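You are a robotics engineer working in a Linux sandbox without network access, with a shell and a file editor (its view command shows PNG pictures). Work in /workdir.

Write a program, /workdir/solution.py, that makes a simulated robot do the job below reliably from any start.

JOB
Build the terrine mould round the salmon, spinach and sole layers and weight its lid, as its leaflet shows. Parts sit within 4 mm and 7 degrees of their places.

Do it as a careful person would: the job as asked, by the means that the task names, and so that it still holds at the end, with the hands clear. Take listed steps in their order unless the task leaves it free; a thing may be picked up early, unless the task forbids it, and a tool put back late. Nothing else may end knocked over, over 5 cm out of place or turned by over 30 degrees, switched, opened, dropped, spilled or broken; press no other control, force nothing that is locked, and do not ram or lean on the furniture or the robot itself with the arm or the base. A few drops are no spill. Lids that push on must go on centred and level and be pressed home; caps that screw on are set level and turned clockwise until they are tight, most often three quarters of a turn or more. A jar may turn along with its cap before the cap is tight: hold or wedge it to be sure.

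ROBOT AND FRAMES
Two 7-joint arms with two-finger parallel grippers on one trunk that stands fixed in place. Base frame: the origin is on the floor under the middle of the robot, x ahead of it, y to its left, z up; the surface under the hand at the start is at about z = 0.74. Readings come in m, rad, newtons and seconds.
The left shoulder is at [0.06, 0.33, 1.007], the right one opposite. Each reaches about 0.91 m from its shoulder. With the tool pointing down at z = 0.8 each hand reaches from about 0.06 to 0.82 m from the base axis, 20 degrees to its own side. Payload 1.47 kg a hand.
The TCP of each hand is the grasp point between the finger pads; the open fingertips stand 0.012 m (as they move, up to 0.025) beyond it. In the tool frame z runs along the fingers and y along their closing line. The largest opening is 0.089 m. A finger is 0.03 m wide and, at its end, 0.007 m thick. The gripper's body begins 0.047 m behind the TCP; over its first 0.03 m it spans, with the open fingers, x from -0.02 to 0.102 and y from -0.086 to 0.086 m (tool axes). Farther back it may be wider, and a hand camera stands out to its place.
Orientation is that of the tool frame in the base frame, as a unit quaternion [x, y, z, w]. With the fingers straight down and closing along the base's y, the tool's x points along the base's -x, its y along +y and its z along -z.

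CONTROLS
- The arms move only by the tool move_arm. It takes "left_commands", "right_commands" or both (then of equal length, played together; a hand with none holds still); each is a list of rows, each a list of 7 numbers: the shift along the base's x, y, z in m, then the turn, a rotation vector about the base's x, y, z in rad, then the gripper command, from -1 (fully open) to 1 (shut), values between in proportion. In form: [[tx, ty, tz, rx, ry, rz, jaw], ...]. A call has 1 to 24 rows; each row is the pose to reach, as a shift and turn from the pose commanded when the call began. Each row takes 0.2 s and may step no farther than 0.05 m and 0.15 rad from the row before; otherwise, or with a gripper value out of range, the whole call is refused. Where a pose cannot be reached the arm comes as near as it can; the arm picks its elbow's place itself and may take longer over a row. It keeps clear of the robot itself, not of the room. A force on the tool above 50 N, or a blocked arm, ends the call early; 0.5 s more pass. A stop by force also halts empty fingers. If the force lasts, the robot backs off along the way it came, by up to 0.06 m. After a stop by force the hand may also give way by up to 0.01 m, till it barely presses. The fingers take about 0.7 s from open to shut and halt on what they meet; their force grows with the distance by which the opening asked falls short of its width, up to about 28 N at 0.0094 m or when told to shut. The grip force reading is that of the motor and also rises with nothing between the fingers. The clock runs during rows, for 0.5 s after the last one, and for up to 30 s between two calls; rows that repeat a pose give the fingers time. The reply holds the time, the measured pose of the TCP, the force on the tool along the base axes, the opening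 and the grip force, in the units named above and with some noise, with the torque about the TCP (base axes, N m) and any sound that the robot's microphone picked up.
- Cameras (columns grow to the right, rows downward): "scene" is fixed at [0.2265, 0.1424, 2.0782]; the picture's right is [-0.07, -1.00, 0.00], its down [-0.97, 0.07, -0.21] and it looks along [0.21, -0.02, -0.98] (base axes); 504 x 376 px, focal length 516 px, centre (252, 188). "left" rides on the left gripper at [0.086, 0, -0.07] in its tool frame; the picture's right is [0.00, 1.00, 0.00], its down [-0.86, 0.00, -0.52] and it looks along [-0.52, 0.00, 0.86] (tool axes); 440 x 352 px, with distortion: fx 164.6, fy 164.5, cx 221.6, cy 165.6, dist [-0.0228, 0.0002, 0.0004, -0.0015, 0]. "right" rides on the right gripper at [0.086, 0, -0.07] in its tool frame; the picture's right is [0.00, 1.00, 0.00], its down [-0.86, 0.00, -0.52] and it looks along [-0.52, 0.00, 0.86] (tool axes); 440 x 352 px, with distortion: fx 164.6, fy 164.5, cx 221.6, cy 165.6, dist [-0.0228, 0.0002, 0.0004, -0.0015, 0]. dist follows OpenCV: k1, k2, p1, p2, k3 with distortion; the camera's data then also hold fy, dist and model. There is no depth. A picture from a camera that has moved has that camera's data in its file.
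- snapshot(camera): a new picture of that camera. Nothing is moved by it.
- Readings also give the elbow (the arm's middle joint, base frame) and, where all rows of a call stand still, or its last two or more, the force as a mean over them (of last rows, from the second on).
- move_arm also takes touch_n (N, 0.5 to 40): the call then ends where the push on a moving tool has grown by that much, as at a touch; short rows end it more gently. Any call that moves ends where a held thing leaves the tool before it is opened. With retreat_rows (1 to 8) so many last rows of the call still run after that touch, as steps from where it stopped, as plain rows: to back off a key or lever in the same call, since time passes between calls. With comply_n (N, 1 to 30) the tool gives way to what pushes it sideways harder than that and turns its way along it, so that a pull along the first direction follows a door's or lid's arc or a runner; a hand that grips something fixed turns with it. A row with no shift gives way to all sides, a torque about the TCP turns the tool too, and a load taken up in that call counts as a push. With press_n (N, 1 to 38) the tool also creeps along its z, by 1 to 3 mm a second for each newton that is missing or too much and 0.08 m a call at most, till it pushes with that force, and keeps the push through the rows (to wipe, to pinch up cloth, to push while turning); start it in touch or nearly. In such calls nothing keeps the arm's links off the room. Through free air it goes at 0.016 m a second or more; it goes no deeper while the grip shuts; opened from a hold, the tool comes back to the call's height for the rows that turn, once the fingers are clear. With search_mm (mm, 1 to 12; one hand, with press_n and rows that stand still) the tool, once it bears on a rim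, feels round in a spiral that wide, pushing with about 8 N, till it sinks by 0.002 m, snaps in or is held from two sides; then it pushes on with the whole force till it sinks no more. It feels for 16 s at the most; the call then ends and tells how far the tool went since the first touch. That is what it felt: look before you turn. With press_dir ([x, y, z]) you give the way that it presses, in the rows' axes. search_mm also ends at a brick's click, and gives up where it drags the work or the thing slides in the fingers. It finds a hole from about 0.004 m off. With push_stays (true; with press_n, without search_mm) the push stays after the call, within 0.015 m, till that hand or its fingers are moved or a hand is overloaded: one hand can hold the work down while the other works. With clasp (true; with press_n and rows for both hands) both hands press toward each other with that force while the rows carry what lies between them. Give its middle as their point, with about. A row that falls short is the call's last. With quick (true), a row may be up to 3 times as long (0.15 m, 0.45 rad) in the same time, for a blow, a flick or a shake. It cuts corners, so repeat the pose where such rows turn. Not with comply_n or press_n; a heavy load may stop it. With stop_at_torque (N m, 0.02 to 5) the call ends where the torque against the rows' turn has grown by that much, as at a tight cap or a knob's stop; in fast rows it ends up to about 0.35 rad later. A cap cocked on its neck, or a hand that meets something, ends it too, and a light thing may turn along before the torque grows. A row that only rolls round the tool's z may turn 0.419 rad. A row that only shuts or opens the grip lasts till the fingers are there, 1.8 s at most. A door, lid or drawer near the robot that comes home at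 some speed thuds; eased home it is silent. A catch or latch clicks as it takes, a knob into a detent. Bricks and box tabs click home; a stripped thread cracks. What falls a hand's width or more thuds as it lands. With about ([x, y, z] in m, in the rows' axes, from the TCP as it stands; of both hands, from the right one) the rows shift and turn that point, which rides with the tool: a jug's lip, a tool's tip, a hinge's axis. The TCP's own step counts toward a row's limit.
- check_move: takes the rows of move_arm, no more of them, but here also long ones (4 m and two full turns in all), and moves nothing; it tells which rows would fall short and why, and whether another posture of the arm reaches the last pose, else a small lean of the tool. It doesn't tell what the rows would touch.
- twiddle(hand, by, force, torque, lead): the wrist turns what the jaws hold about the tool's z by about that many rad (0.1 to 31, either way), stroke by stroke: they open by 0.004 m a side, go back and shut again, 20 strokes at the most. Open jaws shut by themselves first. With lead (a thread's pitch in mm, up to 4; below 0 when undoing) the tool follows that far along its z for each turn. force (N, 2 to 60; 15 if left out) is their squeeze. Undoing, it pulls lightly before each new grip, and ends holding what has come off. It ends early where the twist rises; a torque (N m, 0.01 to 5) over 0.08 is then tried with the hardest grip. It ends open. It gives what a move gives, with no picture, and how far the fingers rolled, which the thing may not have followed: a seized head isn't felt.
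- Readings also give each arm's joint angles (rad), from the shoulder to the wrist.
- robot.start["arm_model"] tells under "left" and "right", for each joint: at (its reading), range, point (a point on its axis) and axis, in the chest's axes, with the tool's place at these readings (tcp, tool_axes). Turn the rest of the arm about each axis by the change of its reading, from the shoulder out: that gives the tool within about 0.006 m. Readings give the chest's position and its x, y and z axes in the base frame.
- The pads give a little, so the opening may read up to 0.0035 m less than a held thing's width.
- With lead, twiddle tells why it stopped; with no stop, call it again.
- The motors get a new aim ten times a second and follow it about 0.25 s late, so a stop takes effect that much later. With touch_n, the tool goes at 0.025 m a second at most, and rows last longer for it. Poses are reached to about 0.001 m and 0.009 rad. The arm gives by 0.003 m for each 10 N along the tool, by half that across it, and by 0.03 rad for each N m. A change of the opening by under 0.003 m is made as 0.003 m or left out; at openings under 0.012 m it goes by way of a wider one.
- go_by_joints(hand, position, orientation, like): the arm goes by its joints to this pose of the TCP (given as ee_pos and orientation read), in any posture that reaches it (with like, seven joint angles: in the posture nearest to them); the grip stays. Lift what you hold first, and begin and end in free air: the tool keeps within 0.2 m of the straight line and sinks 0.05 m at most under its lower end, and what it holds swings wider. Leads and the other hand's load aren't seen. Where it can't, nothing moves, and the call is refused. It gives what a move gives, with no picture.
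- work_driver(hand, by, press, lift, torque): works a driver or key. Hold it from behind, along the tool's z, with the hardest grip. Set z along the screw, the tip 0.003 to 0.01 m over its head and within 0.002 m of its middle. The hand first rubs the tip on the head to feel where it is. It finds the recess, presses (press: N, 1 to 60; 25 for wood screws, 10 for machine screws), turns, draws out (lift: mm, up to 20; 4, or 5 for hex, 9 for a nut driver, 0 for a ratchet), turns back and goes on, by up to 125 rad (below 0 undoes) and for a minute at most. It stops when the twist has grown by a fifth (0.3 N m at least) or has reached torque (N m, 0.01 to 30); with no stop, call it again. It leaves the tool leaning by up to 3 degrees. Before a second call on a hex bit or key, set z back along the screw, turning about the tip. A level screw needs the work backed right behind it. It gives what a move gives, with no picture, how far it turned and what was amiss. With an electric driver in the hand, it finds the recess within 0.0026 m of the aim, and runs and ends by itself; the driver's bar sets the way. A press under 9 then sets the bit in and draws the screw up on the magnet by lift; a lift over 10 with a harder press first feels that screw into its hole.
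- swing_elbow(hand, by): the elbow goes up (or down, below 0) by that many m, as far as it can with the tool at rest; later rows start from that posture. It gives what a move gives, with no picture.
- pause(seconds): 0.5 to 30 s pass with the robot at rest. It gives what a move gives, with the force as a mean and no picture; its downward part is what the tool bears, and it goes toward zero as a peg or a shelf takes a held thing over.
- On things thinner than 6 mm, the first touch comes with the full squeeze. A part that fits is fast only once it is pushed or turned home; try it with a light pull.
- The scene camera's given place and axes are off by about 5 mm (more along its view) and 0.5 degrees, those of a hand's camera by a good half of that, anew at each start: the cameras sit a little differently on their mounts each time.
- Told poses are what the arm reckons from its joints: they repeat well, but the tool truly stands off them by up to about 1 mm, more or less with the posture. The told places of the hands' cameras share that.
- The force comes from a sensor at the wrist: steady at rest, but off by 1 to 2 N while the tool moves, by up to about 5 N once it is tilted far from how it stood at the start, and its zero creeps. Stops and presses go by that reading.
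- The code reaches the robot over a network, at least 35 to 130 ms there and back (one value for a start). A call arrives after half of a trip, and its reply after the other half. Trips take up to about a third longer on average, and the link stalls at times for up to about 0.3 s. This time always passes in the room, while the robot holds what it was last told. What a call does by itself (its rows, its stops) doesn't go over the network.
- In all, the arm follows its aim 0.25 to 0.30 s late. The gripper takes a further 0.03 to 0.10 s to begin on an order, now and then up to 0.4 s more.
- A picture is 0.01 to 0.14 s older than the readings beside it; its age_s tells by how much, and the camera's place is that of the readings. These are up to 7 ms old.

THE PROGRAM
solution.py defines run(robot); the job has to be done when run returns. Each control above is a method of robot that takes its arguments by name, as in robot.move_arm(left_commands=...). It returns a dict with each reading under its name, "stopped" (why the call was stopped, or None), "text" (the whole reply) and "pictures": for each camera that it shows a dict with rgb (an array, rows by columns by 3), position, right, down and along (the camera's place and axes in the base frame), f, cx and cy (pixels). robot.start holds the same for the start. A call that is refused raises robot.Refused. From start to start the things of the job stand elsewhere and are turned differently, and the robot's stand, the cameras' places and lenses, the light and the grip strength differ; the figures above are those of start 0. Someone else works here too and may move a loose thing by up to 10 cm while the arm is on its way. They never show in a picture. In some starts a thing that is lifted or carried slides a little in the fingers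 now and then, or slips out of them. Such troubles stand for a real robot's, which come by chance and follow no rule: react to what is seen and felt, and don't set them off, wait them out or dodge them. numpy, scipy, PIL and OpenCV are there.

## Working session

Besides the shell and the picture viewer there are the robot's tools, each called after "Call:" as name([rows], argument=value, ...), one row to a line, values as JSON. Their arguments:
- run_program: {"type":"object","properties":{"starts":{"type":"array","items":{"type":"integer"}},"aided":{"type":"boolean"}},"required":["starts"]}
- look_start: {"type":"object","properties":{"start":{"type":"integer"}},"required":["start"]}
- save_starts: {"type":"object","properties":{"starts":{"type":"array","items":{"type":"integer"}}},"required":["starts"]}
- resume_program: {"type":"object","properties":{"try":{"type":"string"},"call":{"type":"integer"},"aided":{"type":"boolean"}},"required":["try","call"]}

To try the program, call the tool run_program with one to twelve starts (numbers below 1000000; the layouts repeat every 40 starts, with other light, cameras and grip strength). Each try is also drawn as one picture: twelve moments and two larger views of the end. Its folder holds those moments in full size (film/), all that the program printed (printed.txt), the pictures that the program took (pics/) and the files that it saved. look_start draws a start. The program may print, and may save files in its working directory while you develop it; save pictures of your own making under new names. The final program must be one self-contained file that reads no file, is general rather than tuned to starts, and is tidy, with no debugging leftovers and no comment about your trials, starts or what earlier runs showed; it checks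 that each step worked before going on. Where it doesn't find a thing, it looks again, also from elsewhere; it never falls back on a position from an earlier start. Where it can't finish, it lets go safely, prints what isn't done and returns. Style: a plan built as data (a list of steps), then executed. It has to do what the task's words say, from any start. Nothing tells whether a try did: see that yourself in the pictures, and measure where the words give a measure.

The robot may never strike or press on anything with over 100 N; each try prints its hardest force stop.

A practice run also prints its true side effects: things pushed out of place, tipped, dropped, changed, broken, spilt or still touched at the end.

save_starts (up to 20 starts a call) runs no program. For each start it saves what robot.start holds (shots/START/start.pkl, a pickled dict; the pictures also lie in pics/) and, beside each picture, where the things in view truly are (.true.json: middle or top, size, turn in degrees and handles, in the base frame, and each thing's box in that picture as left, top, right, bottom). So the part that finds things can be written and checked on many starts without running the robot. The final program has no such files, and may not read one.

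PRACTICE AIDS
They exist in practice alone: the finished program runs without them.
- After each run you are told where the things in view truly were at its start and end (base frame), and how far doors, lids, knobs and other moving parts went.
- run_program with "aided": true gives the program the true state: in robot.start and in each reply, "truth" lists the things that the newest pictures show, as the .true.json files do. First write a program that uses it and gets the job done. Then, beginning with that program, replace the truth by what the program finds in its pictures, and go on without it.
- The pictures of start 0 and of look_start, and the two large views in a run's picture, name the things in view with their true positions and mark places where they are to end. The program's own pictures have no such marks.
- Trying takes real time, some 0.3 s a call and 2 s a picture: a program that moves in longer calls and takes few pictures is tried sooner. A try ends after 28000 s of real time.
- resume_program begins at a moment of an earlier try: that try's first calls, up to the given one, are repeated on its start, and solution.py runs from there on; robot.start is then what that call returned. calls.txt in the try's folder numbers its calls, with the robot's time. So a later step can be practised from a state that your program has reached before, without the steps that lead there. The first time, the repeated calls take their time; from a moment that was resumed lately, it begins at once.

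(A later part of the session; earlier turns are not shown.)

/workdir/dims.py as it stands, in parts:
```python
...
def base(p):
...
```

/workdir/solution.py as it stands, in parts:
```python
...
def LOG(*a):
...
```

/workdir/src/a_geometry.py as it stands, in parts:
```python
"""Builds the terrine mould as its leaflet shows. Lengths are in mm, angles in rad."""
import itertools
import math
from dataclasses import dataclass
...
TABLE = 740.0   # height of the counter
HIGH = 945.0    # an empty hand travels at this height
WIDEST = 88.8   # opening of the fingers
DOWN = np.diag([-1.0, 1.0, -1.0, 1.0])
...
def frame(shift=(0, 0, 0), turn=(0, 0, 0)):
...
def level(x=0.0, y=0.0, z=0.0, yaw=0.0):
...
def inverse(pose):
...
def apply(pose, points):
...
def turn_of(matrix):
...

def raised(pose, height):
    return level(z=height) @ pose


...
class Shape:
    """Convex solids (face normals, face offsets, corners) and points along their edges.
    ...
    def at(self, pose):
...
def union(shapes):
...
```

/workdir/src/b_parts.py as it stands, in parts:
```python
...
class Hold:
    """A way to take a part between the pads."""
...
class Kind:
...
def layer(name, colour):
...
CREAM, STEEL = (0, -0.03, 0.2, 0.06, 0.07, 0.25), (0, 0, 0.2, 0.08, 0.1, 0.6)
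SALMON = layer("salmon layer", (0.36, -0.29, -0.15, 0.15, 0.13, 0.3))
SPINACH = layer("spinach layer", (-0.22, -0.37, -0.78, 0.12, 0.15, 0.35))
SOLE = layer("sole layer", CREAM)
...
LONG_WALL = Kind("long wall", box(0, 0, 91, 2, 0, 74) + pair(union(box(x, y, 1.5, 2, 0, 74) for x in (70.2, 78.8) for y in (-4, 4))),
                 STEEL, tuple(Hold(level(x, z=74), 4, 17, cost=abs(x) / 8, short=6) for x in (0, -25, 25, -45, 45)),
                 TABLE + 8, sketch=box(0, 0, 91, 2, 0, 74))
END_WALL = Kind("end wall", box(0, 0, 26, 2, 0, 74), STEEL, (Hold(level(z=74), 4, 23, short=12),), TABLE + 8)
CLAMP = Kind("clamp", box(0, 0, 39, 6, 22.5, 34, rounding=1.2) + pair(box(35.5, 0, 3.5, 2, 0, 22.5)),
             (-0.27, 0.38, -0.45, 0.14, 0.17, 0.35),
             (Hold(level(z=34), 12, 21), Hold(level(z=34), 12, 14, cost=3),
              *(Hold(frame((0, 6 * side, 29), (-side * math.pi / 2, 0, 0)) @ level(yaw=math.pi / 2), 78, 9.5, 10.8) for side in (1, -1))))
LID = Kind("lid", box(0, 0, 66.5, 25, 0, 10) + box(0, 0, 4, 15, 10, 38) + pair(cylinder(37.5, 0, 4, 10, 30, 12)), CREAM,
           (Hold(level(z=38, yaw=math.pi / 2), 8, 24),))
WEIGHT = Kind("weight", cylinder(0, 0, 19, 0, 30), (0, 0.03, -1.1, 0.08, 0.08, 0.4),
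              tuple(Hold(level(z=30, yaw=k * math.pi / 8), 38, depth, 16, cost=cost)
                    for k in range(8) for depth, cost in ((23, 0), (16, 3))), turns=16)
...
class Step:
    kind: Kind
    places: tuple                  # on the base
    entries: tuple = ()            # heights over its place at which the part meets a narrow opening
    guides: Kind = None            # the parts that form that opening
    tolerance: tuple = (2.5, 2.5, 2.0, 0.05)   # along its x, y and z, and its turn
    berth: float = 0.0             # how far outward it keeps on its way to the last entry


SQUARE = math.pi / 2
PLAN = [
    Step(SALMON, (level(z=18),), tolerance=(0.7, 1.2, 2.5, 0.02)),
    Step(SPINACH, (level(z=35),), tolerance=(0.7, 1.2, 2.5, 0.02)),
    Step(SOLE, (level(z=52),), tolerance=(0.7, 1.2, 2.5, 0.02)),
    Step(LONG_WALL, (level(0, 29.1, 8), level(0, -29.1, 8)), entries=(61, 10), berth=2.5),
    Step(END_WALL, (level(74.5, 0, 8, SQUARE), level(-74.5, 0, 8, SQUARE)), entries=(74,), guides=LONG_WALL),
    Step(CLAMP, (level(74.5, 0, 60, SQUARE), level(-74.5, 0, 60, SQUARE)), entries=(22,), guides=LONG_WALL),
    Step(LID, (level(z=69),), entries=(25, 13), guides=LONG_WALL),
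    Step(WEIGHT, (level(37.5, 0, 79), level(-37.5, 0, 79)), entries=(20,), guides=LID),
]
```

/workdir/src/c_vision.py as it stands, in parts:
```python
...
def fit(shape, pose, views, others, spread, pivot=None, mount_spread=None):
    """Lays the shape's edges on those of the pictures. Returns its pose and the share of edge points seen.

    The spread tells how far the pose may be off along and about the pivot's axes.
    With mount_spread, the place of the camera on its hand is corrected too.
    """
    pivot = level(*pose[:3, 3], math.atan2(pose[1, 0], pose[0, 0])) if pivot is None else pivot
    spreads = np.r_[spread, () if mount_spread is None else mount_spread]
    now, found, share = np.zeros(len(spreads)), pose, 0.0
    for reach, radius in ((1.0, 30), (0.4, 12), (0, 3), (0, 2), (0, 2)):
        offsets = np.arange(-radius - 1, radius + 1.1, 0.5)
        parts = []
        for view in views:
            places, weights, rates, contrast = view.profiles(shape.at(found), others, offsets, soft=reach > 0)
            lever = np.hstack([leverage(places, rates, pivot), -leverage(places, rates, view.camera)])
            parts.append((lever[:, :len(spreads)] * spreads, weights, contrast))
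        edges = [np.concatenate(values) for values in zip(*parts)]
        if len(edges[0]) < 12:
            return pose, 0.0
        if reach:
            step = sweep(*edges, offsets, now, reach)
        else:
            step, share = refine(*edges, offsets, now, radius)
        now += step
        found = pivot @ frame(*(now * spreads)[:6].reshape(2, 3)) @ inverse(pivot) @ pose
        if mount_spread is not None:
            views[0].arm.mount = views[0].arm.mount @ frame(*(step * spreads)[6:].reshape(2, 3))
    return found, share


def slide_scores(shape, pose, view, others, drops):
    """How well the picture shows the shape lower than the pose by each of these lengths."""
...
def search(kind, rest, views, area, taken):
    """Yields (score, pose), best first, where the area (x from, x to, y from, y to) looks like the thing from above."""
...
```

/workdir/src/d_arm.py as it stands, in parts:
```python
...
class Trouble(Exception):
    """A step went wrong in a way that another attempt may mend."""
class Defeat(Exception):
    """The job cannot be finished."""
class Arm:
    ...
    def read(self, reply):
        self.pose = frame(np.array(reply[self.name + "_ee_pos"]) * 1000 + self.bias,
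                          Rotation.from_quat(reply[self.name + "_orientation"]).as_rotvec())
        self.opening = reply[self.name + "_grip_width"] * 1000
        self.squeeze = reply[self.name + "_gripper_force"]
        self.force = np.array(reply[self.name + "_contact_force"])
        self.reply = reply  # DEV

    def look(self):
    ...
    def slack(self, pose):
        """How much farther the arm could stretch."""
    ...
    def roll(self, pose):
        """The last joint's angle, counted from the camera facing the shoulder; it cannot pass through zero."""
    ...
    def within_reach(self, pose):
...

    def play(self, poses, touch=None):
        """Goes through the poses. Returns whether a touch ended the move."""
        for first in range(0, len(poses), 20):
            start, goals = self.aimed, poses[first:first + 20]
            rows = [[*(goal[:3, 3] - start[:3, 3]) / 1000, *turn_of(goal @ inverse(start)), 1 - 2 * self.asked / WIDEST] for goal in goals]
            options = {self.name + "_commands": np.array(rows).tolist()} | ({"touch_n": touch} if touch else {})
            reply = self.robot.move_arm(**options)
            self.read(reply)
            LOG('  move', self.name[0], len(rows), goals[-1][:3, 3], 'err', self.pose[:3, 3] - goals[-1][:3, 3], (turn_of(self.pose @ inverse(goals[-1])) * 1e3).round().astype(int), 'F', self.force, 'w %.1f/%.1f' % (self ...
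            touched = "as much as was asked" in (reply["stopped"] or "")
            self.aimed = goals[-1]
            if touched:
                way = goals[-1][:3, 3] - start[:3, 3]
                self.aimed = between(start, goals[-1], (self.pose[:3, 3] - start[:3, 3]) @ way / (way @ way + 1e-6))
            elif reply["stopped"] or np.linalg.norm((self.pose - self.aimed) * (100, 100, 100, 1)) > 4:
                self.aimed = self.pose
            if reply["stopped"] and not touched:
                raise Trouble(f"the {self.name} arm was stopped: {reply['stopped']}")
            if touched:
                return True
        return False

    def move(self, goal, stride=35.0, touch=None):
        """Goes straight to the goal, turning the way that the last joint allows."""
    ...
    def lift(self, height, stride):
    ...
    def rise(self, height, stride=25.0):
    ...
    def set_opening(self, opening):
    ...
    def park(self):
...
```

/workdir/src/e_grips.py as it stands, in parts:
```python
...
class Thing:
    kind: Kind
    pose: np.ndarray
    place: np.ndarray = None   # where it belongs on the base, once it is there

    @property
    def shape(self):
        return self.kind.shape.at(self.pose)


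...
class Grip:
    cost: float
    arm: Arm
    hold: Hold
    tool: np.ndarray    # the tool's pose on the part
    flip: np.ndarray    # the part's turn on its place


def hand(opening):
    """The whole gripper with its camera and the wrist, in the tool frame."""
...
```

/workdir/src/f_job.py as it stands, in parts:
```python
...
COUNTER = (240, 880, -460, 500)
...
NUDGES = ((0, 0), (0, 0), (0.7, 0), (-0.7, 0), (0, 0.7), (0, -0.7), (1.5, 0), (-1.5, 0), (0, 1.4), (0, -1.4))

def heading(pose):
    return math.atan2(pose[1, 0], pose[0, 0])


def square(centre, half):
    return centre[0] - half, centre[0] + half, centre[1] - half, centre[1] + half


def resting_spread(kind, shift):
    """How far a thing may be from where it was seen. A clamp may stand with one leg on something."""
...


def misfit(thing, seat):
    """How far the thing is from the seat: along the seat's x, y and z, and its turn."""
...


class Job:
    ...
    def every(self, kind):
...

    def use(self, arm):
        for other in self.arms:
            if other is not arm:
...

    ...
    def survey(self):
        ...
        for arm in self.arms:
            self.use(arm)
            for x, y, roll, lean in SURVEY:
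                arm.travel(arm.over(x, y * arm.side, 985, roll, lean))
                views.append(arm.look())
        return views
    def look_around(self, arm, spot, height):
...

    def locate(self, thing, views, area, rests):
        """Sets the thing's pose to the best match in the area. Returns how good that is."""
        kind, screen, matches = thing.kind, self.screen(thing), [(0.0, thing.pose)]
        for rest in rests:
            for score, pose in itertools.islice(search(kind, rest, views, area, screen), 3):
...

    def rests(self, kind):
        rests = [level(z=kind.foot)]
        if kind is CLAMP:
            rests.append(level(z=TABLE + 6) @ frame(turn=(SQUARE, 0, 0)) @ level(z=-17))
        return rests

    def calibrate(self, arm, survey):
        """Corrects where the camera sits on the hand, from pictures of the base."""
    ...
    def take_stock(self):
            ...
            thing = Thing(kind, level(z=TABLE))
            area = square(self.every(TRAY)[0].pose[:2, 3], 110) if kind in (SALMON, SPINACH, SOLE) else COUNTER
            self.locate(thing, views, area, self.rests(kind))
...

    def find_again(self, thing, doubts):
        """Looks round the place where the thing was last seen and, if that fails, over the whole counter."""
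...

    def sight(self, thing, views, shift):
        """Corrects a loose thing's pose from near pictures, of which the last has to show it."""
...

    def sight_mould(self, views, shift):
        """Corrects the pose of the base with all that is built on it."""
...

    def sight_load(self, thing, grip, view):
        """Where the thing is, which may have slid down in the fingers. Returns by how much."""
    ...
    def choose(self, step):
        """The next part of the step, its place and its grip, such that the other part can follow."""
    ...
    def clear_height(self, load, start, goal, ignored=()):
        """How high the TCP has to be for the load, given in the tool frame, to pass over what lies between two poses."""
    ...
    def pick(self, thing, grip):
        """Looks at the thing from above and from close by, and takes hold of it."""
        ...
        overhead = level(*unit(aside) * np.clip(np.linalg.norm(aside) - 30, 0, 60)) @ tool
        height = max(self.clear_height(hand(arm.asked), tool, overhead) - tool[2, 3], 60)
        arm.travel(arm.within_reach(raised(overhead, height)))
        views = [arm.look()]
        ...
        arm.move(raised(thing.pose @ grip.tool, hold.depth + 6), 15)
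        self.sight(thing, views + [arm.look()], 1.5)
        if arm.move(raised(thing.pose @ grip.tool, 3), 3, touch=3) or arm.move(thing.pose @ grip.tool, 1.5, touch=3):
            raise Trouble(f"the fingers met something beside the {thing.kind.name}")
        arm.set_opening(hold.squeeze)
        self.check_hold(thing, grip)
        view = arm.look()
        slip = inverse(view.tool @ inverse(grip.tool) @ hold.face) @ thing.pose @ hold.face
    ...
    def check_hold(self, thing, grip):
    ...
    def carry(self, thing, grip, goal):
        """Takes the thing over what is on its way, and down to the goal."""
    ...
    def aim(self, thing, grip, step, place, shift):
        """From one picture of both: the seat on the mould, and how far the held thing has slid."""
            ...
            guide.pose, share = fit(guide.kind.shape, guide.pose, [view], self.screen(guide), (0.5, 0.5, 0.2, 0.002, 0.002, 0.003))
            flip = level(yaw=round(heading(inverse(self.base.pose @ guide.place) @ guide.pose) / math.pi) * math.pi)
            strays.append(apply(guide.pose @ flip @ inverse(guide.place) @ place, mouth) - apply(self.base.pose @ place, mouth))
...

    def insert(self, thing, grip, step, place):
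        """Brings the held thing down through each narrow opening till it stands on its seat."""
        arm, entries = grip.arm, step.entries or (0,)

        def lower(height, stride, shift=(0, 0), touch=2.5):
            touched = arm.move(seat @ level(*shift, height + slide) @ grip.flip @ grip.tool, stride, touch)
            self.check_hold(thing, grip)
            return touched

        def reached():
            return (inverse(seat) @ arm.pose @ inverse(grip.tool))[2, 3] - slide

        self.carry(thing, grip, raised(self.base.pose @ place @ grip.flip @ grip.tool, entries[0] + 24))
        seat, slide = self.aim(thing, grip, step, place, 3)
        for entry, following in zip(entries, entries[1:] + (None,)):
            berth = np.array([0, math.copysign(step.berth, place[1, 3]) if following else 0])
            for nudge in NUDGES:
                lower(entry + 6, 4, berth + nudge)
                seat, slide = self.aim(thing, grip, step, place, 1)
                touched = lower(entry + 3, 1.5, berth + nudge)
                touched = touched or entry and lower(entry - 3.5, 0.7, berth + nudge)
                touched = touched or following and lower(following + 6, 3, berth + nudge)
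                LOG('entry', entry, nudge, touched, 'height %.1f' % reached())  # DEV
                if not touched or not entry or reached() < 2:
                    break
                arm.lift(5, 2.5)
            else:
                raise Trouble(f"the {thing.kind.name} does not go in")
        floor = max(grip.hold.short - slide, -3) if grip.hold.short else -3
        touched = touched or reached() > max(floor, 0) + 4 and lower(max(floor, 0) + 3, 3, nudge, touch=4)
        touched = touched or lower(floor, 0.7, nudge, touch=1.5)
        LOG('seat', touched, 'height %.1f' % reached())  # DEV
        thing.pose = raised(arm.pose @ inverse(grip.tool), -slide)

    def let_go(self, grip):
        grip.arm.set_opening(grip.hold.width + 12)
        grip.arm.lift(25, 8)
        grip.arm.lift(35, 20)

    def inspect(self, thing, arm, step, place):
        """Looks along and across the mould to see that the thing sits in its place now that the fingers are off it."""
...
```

View /workdir/v/a.png

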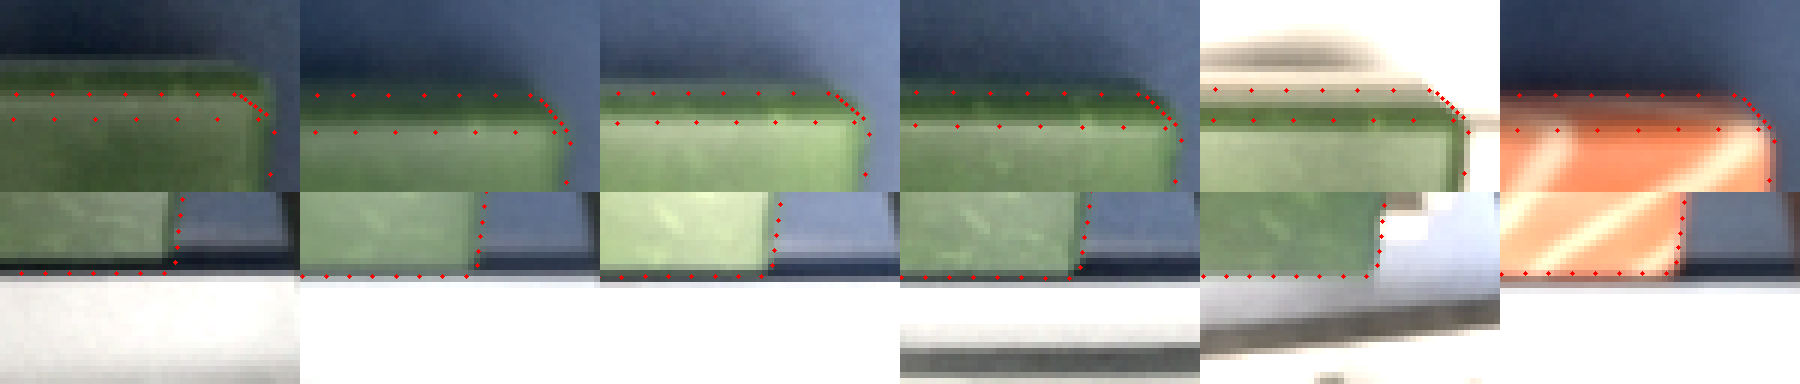

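```bash
cd /workdir && cp -r src src_015 && python3 - <<'E'
import re
def sub(f,a,b):
    s=open(f).read(); assert s.count(a)==1,(f,a,s.count(a)); open(f,'w').write(s.replace(a,b))
sub('src/a_geometry.py','import itertools\n','import contextlib\nimport itertools\n')
P='src/b_parts.py'
sub(P,'''STEEL, tuple(Hold(level(x, z=74), 4, 17, cost=abs(x) / 8, short=6) for x in (0, -25, 25, -45, 45)),
''','''STEEL, tuple(Hold(level(x, z=74), 4, depth, cost=abs(x) / 8 + cost, short=depth - 11)
                              for x in (0, -25, 25, -45, 45) for depth, cost in ((17, 0), (11, 20))),
''')
sub(P,'''STEEL, (Hold(level(z=74), 4, 23, short=12),), TABLE + 8)''','''STEEL,
                (Hold(level(z=74), 4, 23, short=12), Hold(level(z=74), 4, 11, cost=20)), TABLE + 8)''')
s=open(P).read()
s=s[:s.index('    tolerance: tuple')]+'''    tolerance: tuple = (2.5, 2.5, 2.0, 0.05)   # along its x, y and z, and its turn
    sidle: tuple = (level(),)      # offsets from its place: the first for the way down, the others before the last entry


SQUARE = math.pi / 2
LAYERS = (SALMON, SPINACH, SOLE)
# A long wall comes down clear of the layers; then its rib hooks round their ends and draws them into line.
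HOOK = (level(3, 2.5), level(3, 0.2, yaw=-0.031), level(-0.5, 0.2, yaw=-0.031))
PLAN = [
    Step(SALMON, (level(z=18),), tolerance=(1.5, 1.2, 2.5, 0.02)),
    Step(SPINACH, (level(z=35),), tolerance=(1.5, 1.2, 2.5, 0.02)),
    Step(SOLE, (level(z=52),), tolerance=(1.5, 1.2, 2.5, 0.02)),
    Step(LONG_WALL, (level(0, 29.1, 8), level(0, -29.1, 8, math.pi)), entries=(61, 10), tolerance=(2, 2, 2, 0.028), sidle=HOOK),
    Step(END_WALL, (level(74.5, 0, 8, SQUARE), level(-74.5, 0, 8, SQUARE)), entries=(74,), guides=LONG_WALL),
    Step(CLAMP, (level(74.5, 0, 60, SQUARE), level(-74.5, 0, 60, SQUARE)), entries=(22,), guides=LONG_WALL),
    Step(LID, (level(z=69),), entries=(25, 13), guides=LONG_WALL),
    Step(WEIGHT, (level(37.5, 0, 79), level(-37.5, 0, 79)), entries=(20,), guides=LID),
]
'''
open(P,'w').write(s)
sub('src/d_arm.py','''        self.force = np.array(reply[self.name + "_contact_force"])
''','''        self.force = np.array(reply[self.name + "_contact_force"])  # DEV
''')
sub('src/d_arm.py','''    def play(self''','''    def across(self, pose, height):
        """A pose that has the camera over the middle of a long thing, with its ends to the left and right."""
        poses = [level(*pose[:2, 3], height, heading(pose) + turn) @ DOWN @ level(-75) for turn in (SQUARE, -SQUARE)]
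        return self.within_reach(min(poses, key=lambda pose: (not 0.4 < self.roll(pose) < 5.9, -self.slack(pose))))

    def play(self''')
sub('src/a_geometry.py','''def raised(''','''def heading(pose):
    return math.atan2(pose[1, 0], pose[0, 0])


def raised(''')
sub('src/c_vision.py','math.atan2(pose[1, 0], pose[0, 0]))','heading(pose))')
J='src/f_job.py'
sub(J,'''def heading(pose):
    return math.atan2(pose[1, 0], pose[0, 0])


''','')
s=open(J).read()
a=s.index('def resting_spread'); b=s.index('def misfit')
s=s[:a]+'''def resting_spread(thing, shift):
    """How far a thing may be from where it was seen. A clamp, or a thing that was let go, may rest askew on something."""
    kind = thing.kind
    height, tilt = (2.5, 0.06) if kind is CLAMP else (1.0, 0.03) if thing.handled else (0.4, 0.003)
    return shift, shift, height, tilt, tilt, 1e-4 if kind is WEIGHT else shift / np.ptp(kind.shape.places[:, 0]) * 2


'''+s[b:]
s=s.replace('resting_spread(kind, ','resting_spread(thing, ')
open(J,'w').write(s)
sub('src/e_grips.py','''once it is there
''','''once it is there
    handled: bool = False
''')
sub('src/e_grips.py','''    flip: np.ndarray    # the part's turn on its place
''','''    flip: np.ndarray    # the part's turn on its place
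    origin: np.ndarray = None   # the tool's pose where it took hold, while it holds on
''')
sub(J,'''    def rests(self, kind):
        rests = [level(z=kind.foot)]
        if kind is CLAMP:
            rests.append(level(z=TABLE + 6) @ frame(turn=(SQUARE, 0, 0)) @ level(z=-17))
        return rests

''','')
sub(J,'''def misfit(''','''def rests(thing):
    """The ways in which the thing may lie, as poses at the origin."""
    heights = {thing.kind.foot}
    if thing.handled:
        heights |= {TABLE} | {TABLE + step.places[0][2, 3] for step in PLAN if step.kind is thing.kind}
    on_side = [level(z=TABLE + 6) @ frame(turn=(SQUARE, 0, 0)) @ level(z=-17)] if thing.kind is CLAMP else []
    return [level(z=height) for height in heights] + on_side


def misfit(''')
sub(J,'def locate(self, thing, views, area, rests):','def locate(self, thing, views, area):')
sub(J,'for rest in rests:','for rest in rests(thing):')
s=open(J).read()
s=re.sub(r', self\.rests\([\w.]+\)\)',')',s).replace('in (SALMON, SPINACH, SOLE) else','in LAYERS else')
a=s.index('    def find_again'); b=s.index('    def sight(self')
s=s[:a]+'''    def find_again(self, thing, widely):
        """Looks round the place where the thing was last known and, if need be, over the whole counter."""
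        spot = thing.pose[:3, 3]
        if widely or self.locate(thing, self.look_around(self.nearest(spot), spot, HIGH), square(spot, 140)) < 0.1:
            if self.locate(thing, self.survey(), COUNTER) < 0.06:
                raise Trouble(f"the {thing.kind.name} was not found")

    def find_mould(self):
        """Makes sure where the base stands, with all that is built on it."""
        spot = self.base.pose[:3, 3]
        views = self.look_around(self.nearest(spot), spot, HIGH)
        with contextlib.suppress(Trouble):
            return self.sight_mould(views, 3)
        kind = Kind("mould", self.mould().at(inverse(self.base.pose)), ANY_COLOUR)
        for _, pose in itertools.islice(search(kind, level(z=TABLE), views, square(spot, 140), Shape()), 4):
            with contextlib.suppress(Trouble):
                return self.sight_mould(views, 3, pose @ level(yaw=half_turns(inverse(pose) @ self.base.pose)))
        raise Trouble("the mould was not found")

'''+s[b:]
a=s.index('    def sight_mould'); b=s.index('    def sight_load')
s=s[:a]+'''    def sight_mould(self, views, shift, guess=None):
        """Corrects the pose of the base with all that is built on it."""
        before = self.base.pose
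        guess = level(*before[:2, 3], TABLE, heading(before)) if guess is None else guess
        pose, share = fit(self.mould().at(inverse(before)), guess, views, self.screen(*self.built()),
                          (shift, shift, 0.6, 0.002, 0.002, shift / 150))
        LOG('mould', pose[:3, 3], (inverse(before) @ pose)[:3, 3], turn_of(inverse(before) @ pose) * 1e3, round(share, 2))  # DEV
        if share < 0.4:
            raise Trouble("the mould is not where it was")
        for thing in self.built():
            thing.pose = pose @ inverse(before) @ thing.pose

'''+s[b:]
a=s.index('    def insert')
s=s[:a]+'''    def insert(self, thing, grip, step, place):
        """Brings the held thing down through each narrow opening till it stands on its seat."""
        arm, entries = grip.arm, step.entries or (0,)

        def lower(height, stride, offset, touch=2.5):
            touched = arm.move(seat @ raised(offset, height + slide) @ grip.flip @ grip.tool, stride, touch)
            self.check_hold(thing, grip)
            return touched

        def reached():
            return (inverse(seat) @ arm.pose @ inverse(grip.tool))[2, 3] - slide

        self.carry(thing, grip, raised(self.base.pose @ place @ grip.flip @ grip.tool, entries[0] + 24))
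        seat, slide = self.aim(thing, grip, step, place, 3)
        for entry, following in zip(entries, entries[1:] + (None,)):
            for nudge in NUDGES:
                offset = level(*nudge) @ (step.sidle[0] if following else level())
                lower(entry + 6, 4, offset)
                seat, slide = self.aim(thing, grip, step, place, 1)
                touched = lower(entry + 3, 1.5, offset)
                touched = touched or entry and lower(entry - 3.5, 0.7, offset)
                touched = touched or following and lower(following + 6, 3, offset)
                LOG('entry', entry, nudge, touched, 'height %.1f' % reached())  # DEV
                if not touched or not entry or reached() < 2:
                    break
                arm.lift(5, 2.5)
            else:
                raise Trouble(f"the {thing.kind.name} does not go in")
            if following and step.sidle[1:]:
                seat, slide = self.aim(thing, grip, step, place, 1)
                for offset in step.sidle[1:]:
                    lower(following + 6, 0.7, offset, touch=6)
        floor = max(grip.hold.short - slide, -3) if grip.hold.short else -3
        touched = touched or reached() > max(floor, 0) + 4 and lower(max(floor, 0) + 3, 3, offset, touch=4)
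        touched = touched or lower(floor, 0.7, offset, touch=1.5)
        LOG('seat', touched, 'height %.1f' % reached())  # DEV
        thing.pose = raised(arm.pose @ inverse(grip.tool), -slide)

    def let_go(self, grip):
        grip.origin = None
        grip.arm.set_opening(max(grip.hold.width + 12, grip.arm.asked))
        grip.arm.lift(25, 8)
        grip.arm.lift(35, 20)

    def back_off(self, thing, grip):
        """Puts the thing back if it is still held, and takes the hand away."""
        if grip.origin is not None:
            with contextlib.suppress(Trouble):
                self.check_hold(thing, grip)
                self.carry(thing, grip, raised(grip.origin, 30))
                grip.arm.move(grip.origin, 1.5, touch=2.5)
            thing.pose = grip.arm.pose @ inverse(grip.tool)
        self.let_go(grip)

    def measure(self, thing, place, views):
        """Sets the pose of a thing that was let go over its place. Returns the share of its edges that are seen."""
        kind, screen = thing.kind, self.screen(thing)
        pose, drops = level(*thing.pose[:2, 3], TABLE + place[2, 3], heading(thing.pose)), np.arange(-26, 1.0)
        scores = sum(slide_scores(kind.shape, pose, view, screen, drops) for view in views)
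        spread = (1.5, 1.5, 0.6, 0.03 if kind is LONG_WALL else 0.006, 0.006, 1e-4 if kind is WEIGHT else 0.02)
        thing.pose, share = fit(kind.shape, raised(pose, -drops[np.argmax(scores + 0.1 * (drops > -2))]), views, screen, spread)
        LOG('INSPECT', thing.kind.name, round(share, 2), misfit(thing, self.base.pose @ place) * (1, 1, 1, 1e3), 'top %.1f' % apply(inverse(self.base.pose @ place) @ thing.pose, np.array([0, 0, 74]))[1] if kind is LONG_WALL else '', drops[scores.argmax()], '%.2f/%.2f' % (scores.max(), scores[abs(drops - drops[scores.argmax()]) > 2.5].max()))  # DEV
        return share

    def inspect(self, thing, arm, step, place):
        """Looks along and across the mould to see that the thing sits in its place, and its fellow still does."""
        views = [arm.look()]
        height = max(self.clear_height(hand(arm.opening), arm.pose, arm.across(self.base.pose, HIGH)), TABLE + 130)
        arm.rise(height)
        arm.move(arm.across(self.base.pose, height))
        views.append(arm.look())
        self.sight_mould(views, 1)
        fellows = [(other, other.place) for other in self.every(LONG_WALL) if step.kind is LONG_WALL and other.place is not None]
        for other, place in [(thing, place)] + fellows:
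            if self.measure(other, place, views) < 0.45:
                raise Trouble(f"the {other.kind.name} is not seen in its place")
            other.place = place if all(abs(misfit(other, self.base.pose @ place)) < step.tolerance) else None

    def do(self, step):
        """Takes each part of the step to its place. After trouble it looks afresh and tries again."""
        missing, doubts = None, 0
        for _ in range(10):
            grip = None
            try:
                if missing:
                    self.find_mould()
                    self.find_again(missing, widely=doubts % 3 == 0)
                    missing = None
                thing, place, grip = self.choose(step)
                self.pick(thing, grip)
                self.insert(thing, grip, step, place)
                self.let_go(grip)
                self.inspect(thing, grip.arm, step, place)
            except Trouble as trouble:
                print("Once more:", trouble)
                LOG('TROUBLE', trouble)  # DEV
                doubts += 1
                if grip:
                    self.back_off(thing, grip)
                    missing = thing if thing.place is None else None
            if all(other.place is not None for other in self.every(step.kind)):
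                return
        raise Defeat(f"the {step.kind.name} does not get to its place")


def run(robot):
    job, left = Job(robot), list(PLAN)
    try:
        job.take_stock()
        while left:
            job.do(left[0])
            del left[0]
        print("The mould is built.")
    except (Trouble, Defeat, robot.Refused) as reason:
        print(f"Stopped, as {reason}. Not done:", ", ".join(step.kind.name for step in left))
    for arm in job.arms:
        with contextlib.suppress(Trouble, robot.Refused):
            arm.park()
'''
open(J,'w').write(s)
sub(J,'''    def use(self, arm):''','''    def built(self):
        return [thing for thing in self.things if thing.place is not None]

    def mould(self):
        return union(thing.shape for thing in self.built())

    def nearest(self, spot):
        return min(self.arms, key=lambda arm: np.linalg.norm(spot - arm.shoulder))

    def use(self, arm):''')
sub(J,'''        self.use(arm)
        views = []
        for roll''','''        self.use(arm)
        arm.set_opening(WIDEST)
        views = []
        for roll''')
sub(J,'''def square(''','''def half_turns(pose):
    return round(heading(pose) / math.pi) * math.pi


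def square(''')
sub(J,'''level(yaw=round(heading(inverse(self.base.pose @ guide.place) @ guide.pose) / math.pi) * math.pi)''','''level(yaw=half_turns(inverse(self.base.pose @ guide.place) @ guide.pose))''')
sub(J,'''        height = max(self.clear_height(hand(arm.asked), tool, overhead) - tool[2, 3], 60)
''','''        overhead = arm.across(thing.pose, tool[2, 3]) if thing.kind in LAYERS else overhead
        height = max(self.clear_height(hand(arm.asked), tool, overhead) - tool[2, 3], 60)
''')
sub(J,'views + [arm.look()], 1.5)','views + [arm.look()], 0.6)')
sub(J,'''        arm.set_opening(hold.squeeze)
''','''        arm.set_opening(hold.squeeze)
        thing.handled, grip.origin = True, arm.aimed
''')
sub(P,'''SALMON = layer(''','''ANY_COLOUR = (0, 0, 0, 1, 1, 2)
SALMON = layer(''')
E
python3 build.py && python3 -m pyflakes solution.py 2>&1 | head
```

```text
1106 lines
python3.13: No module named pyflakes
```

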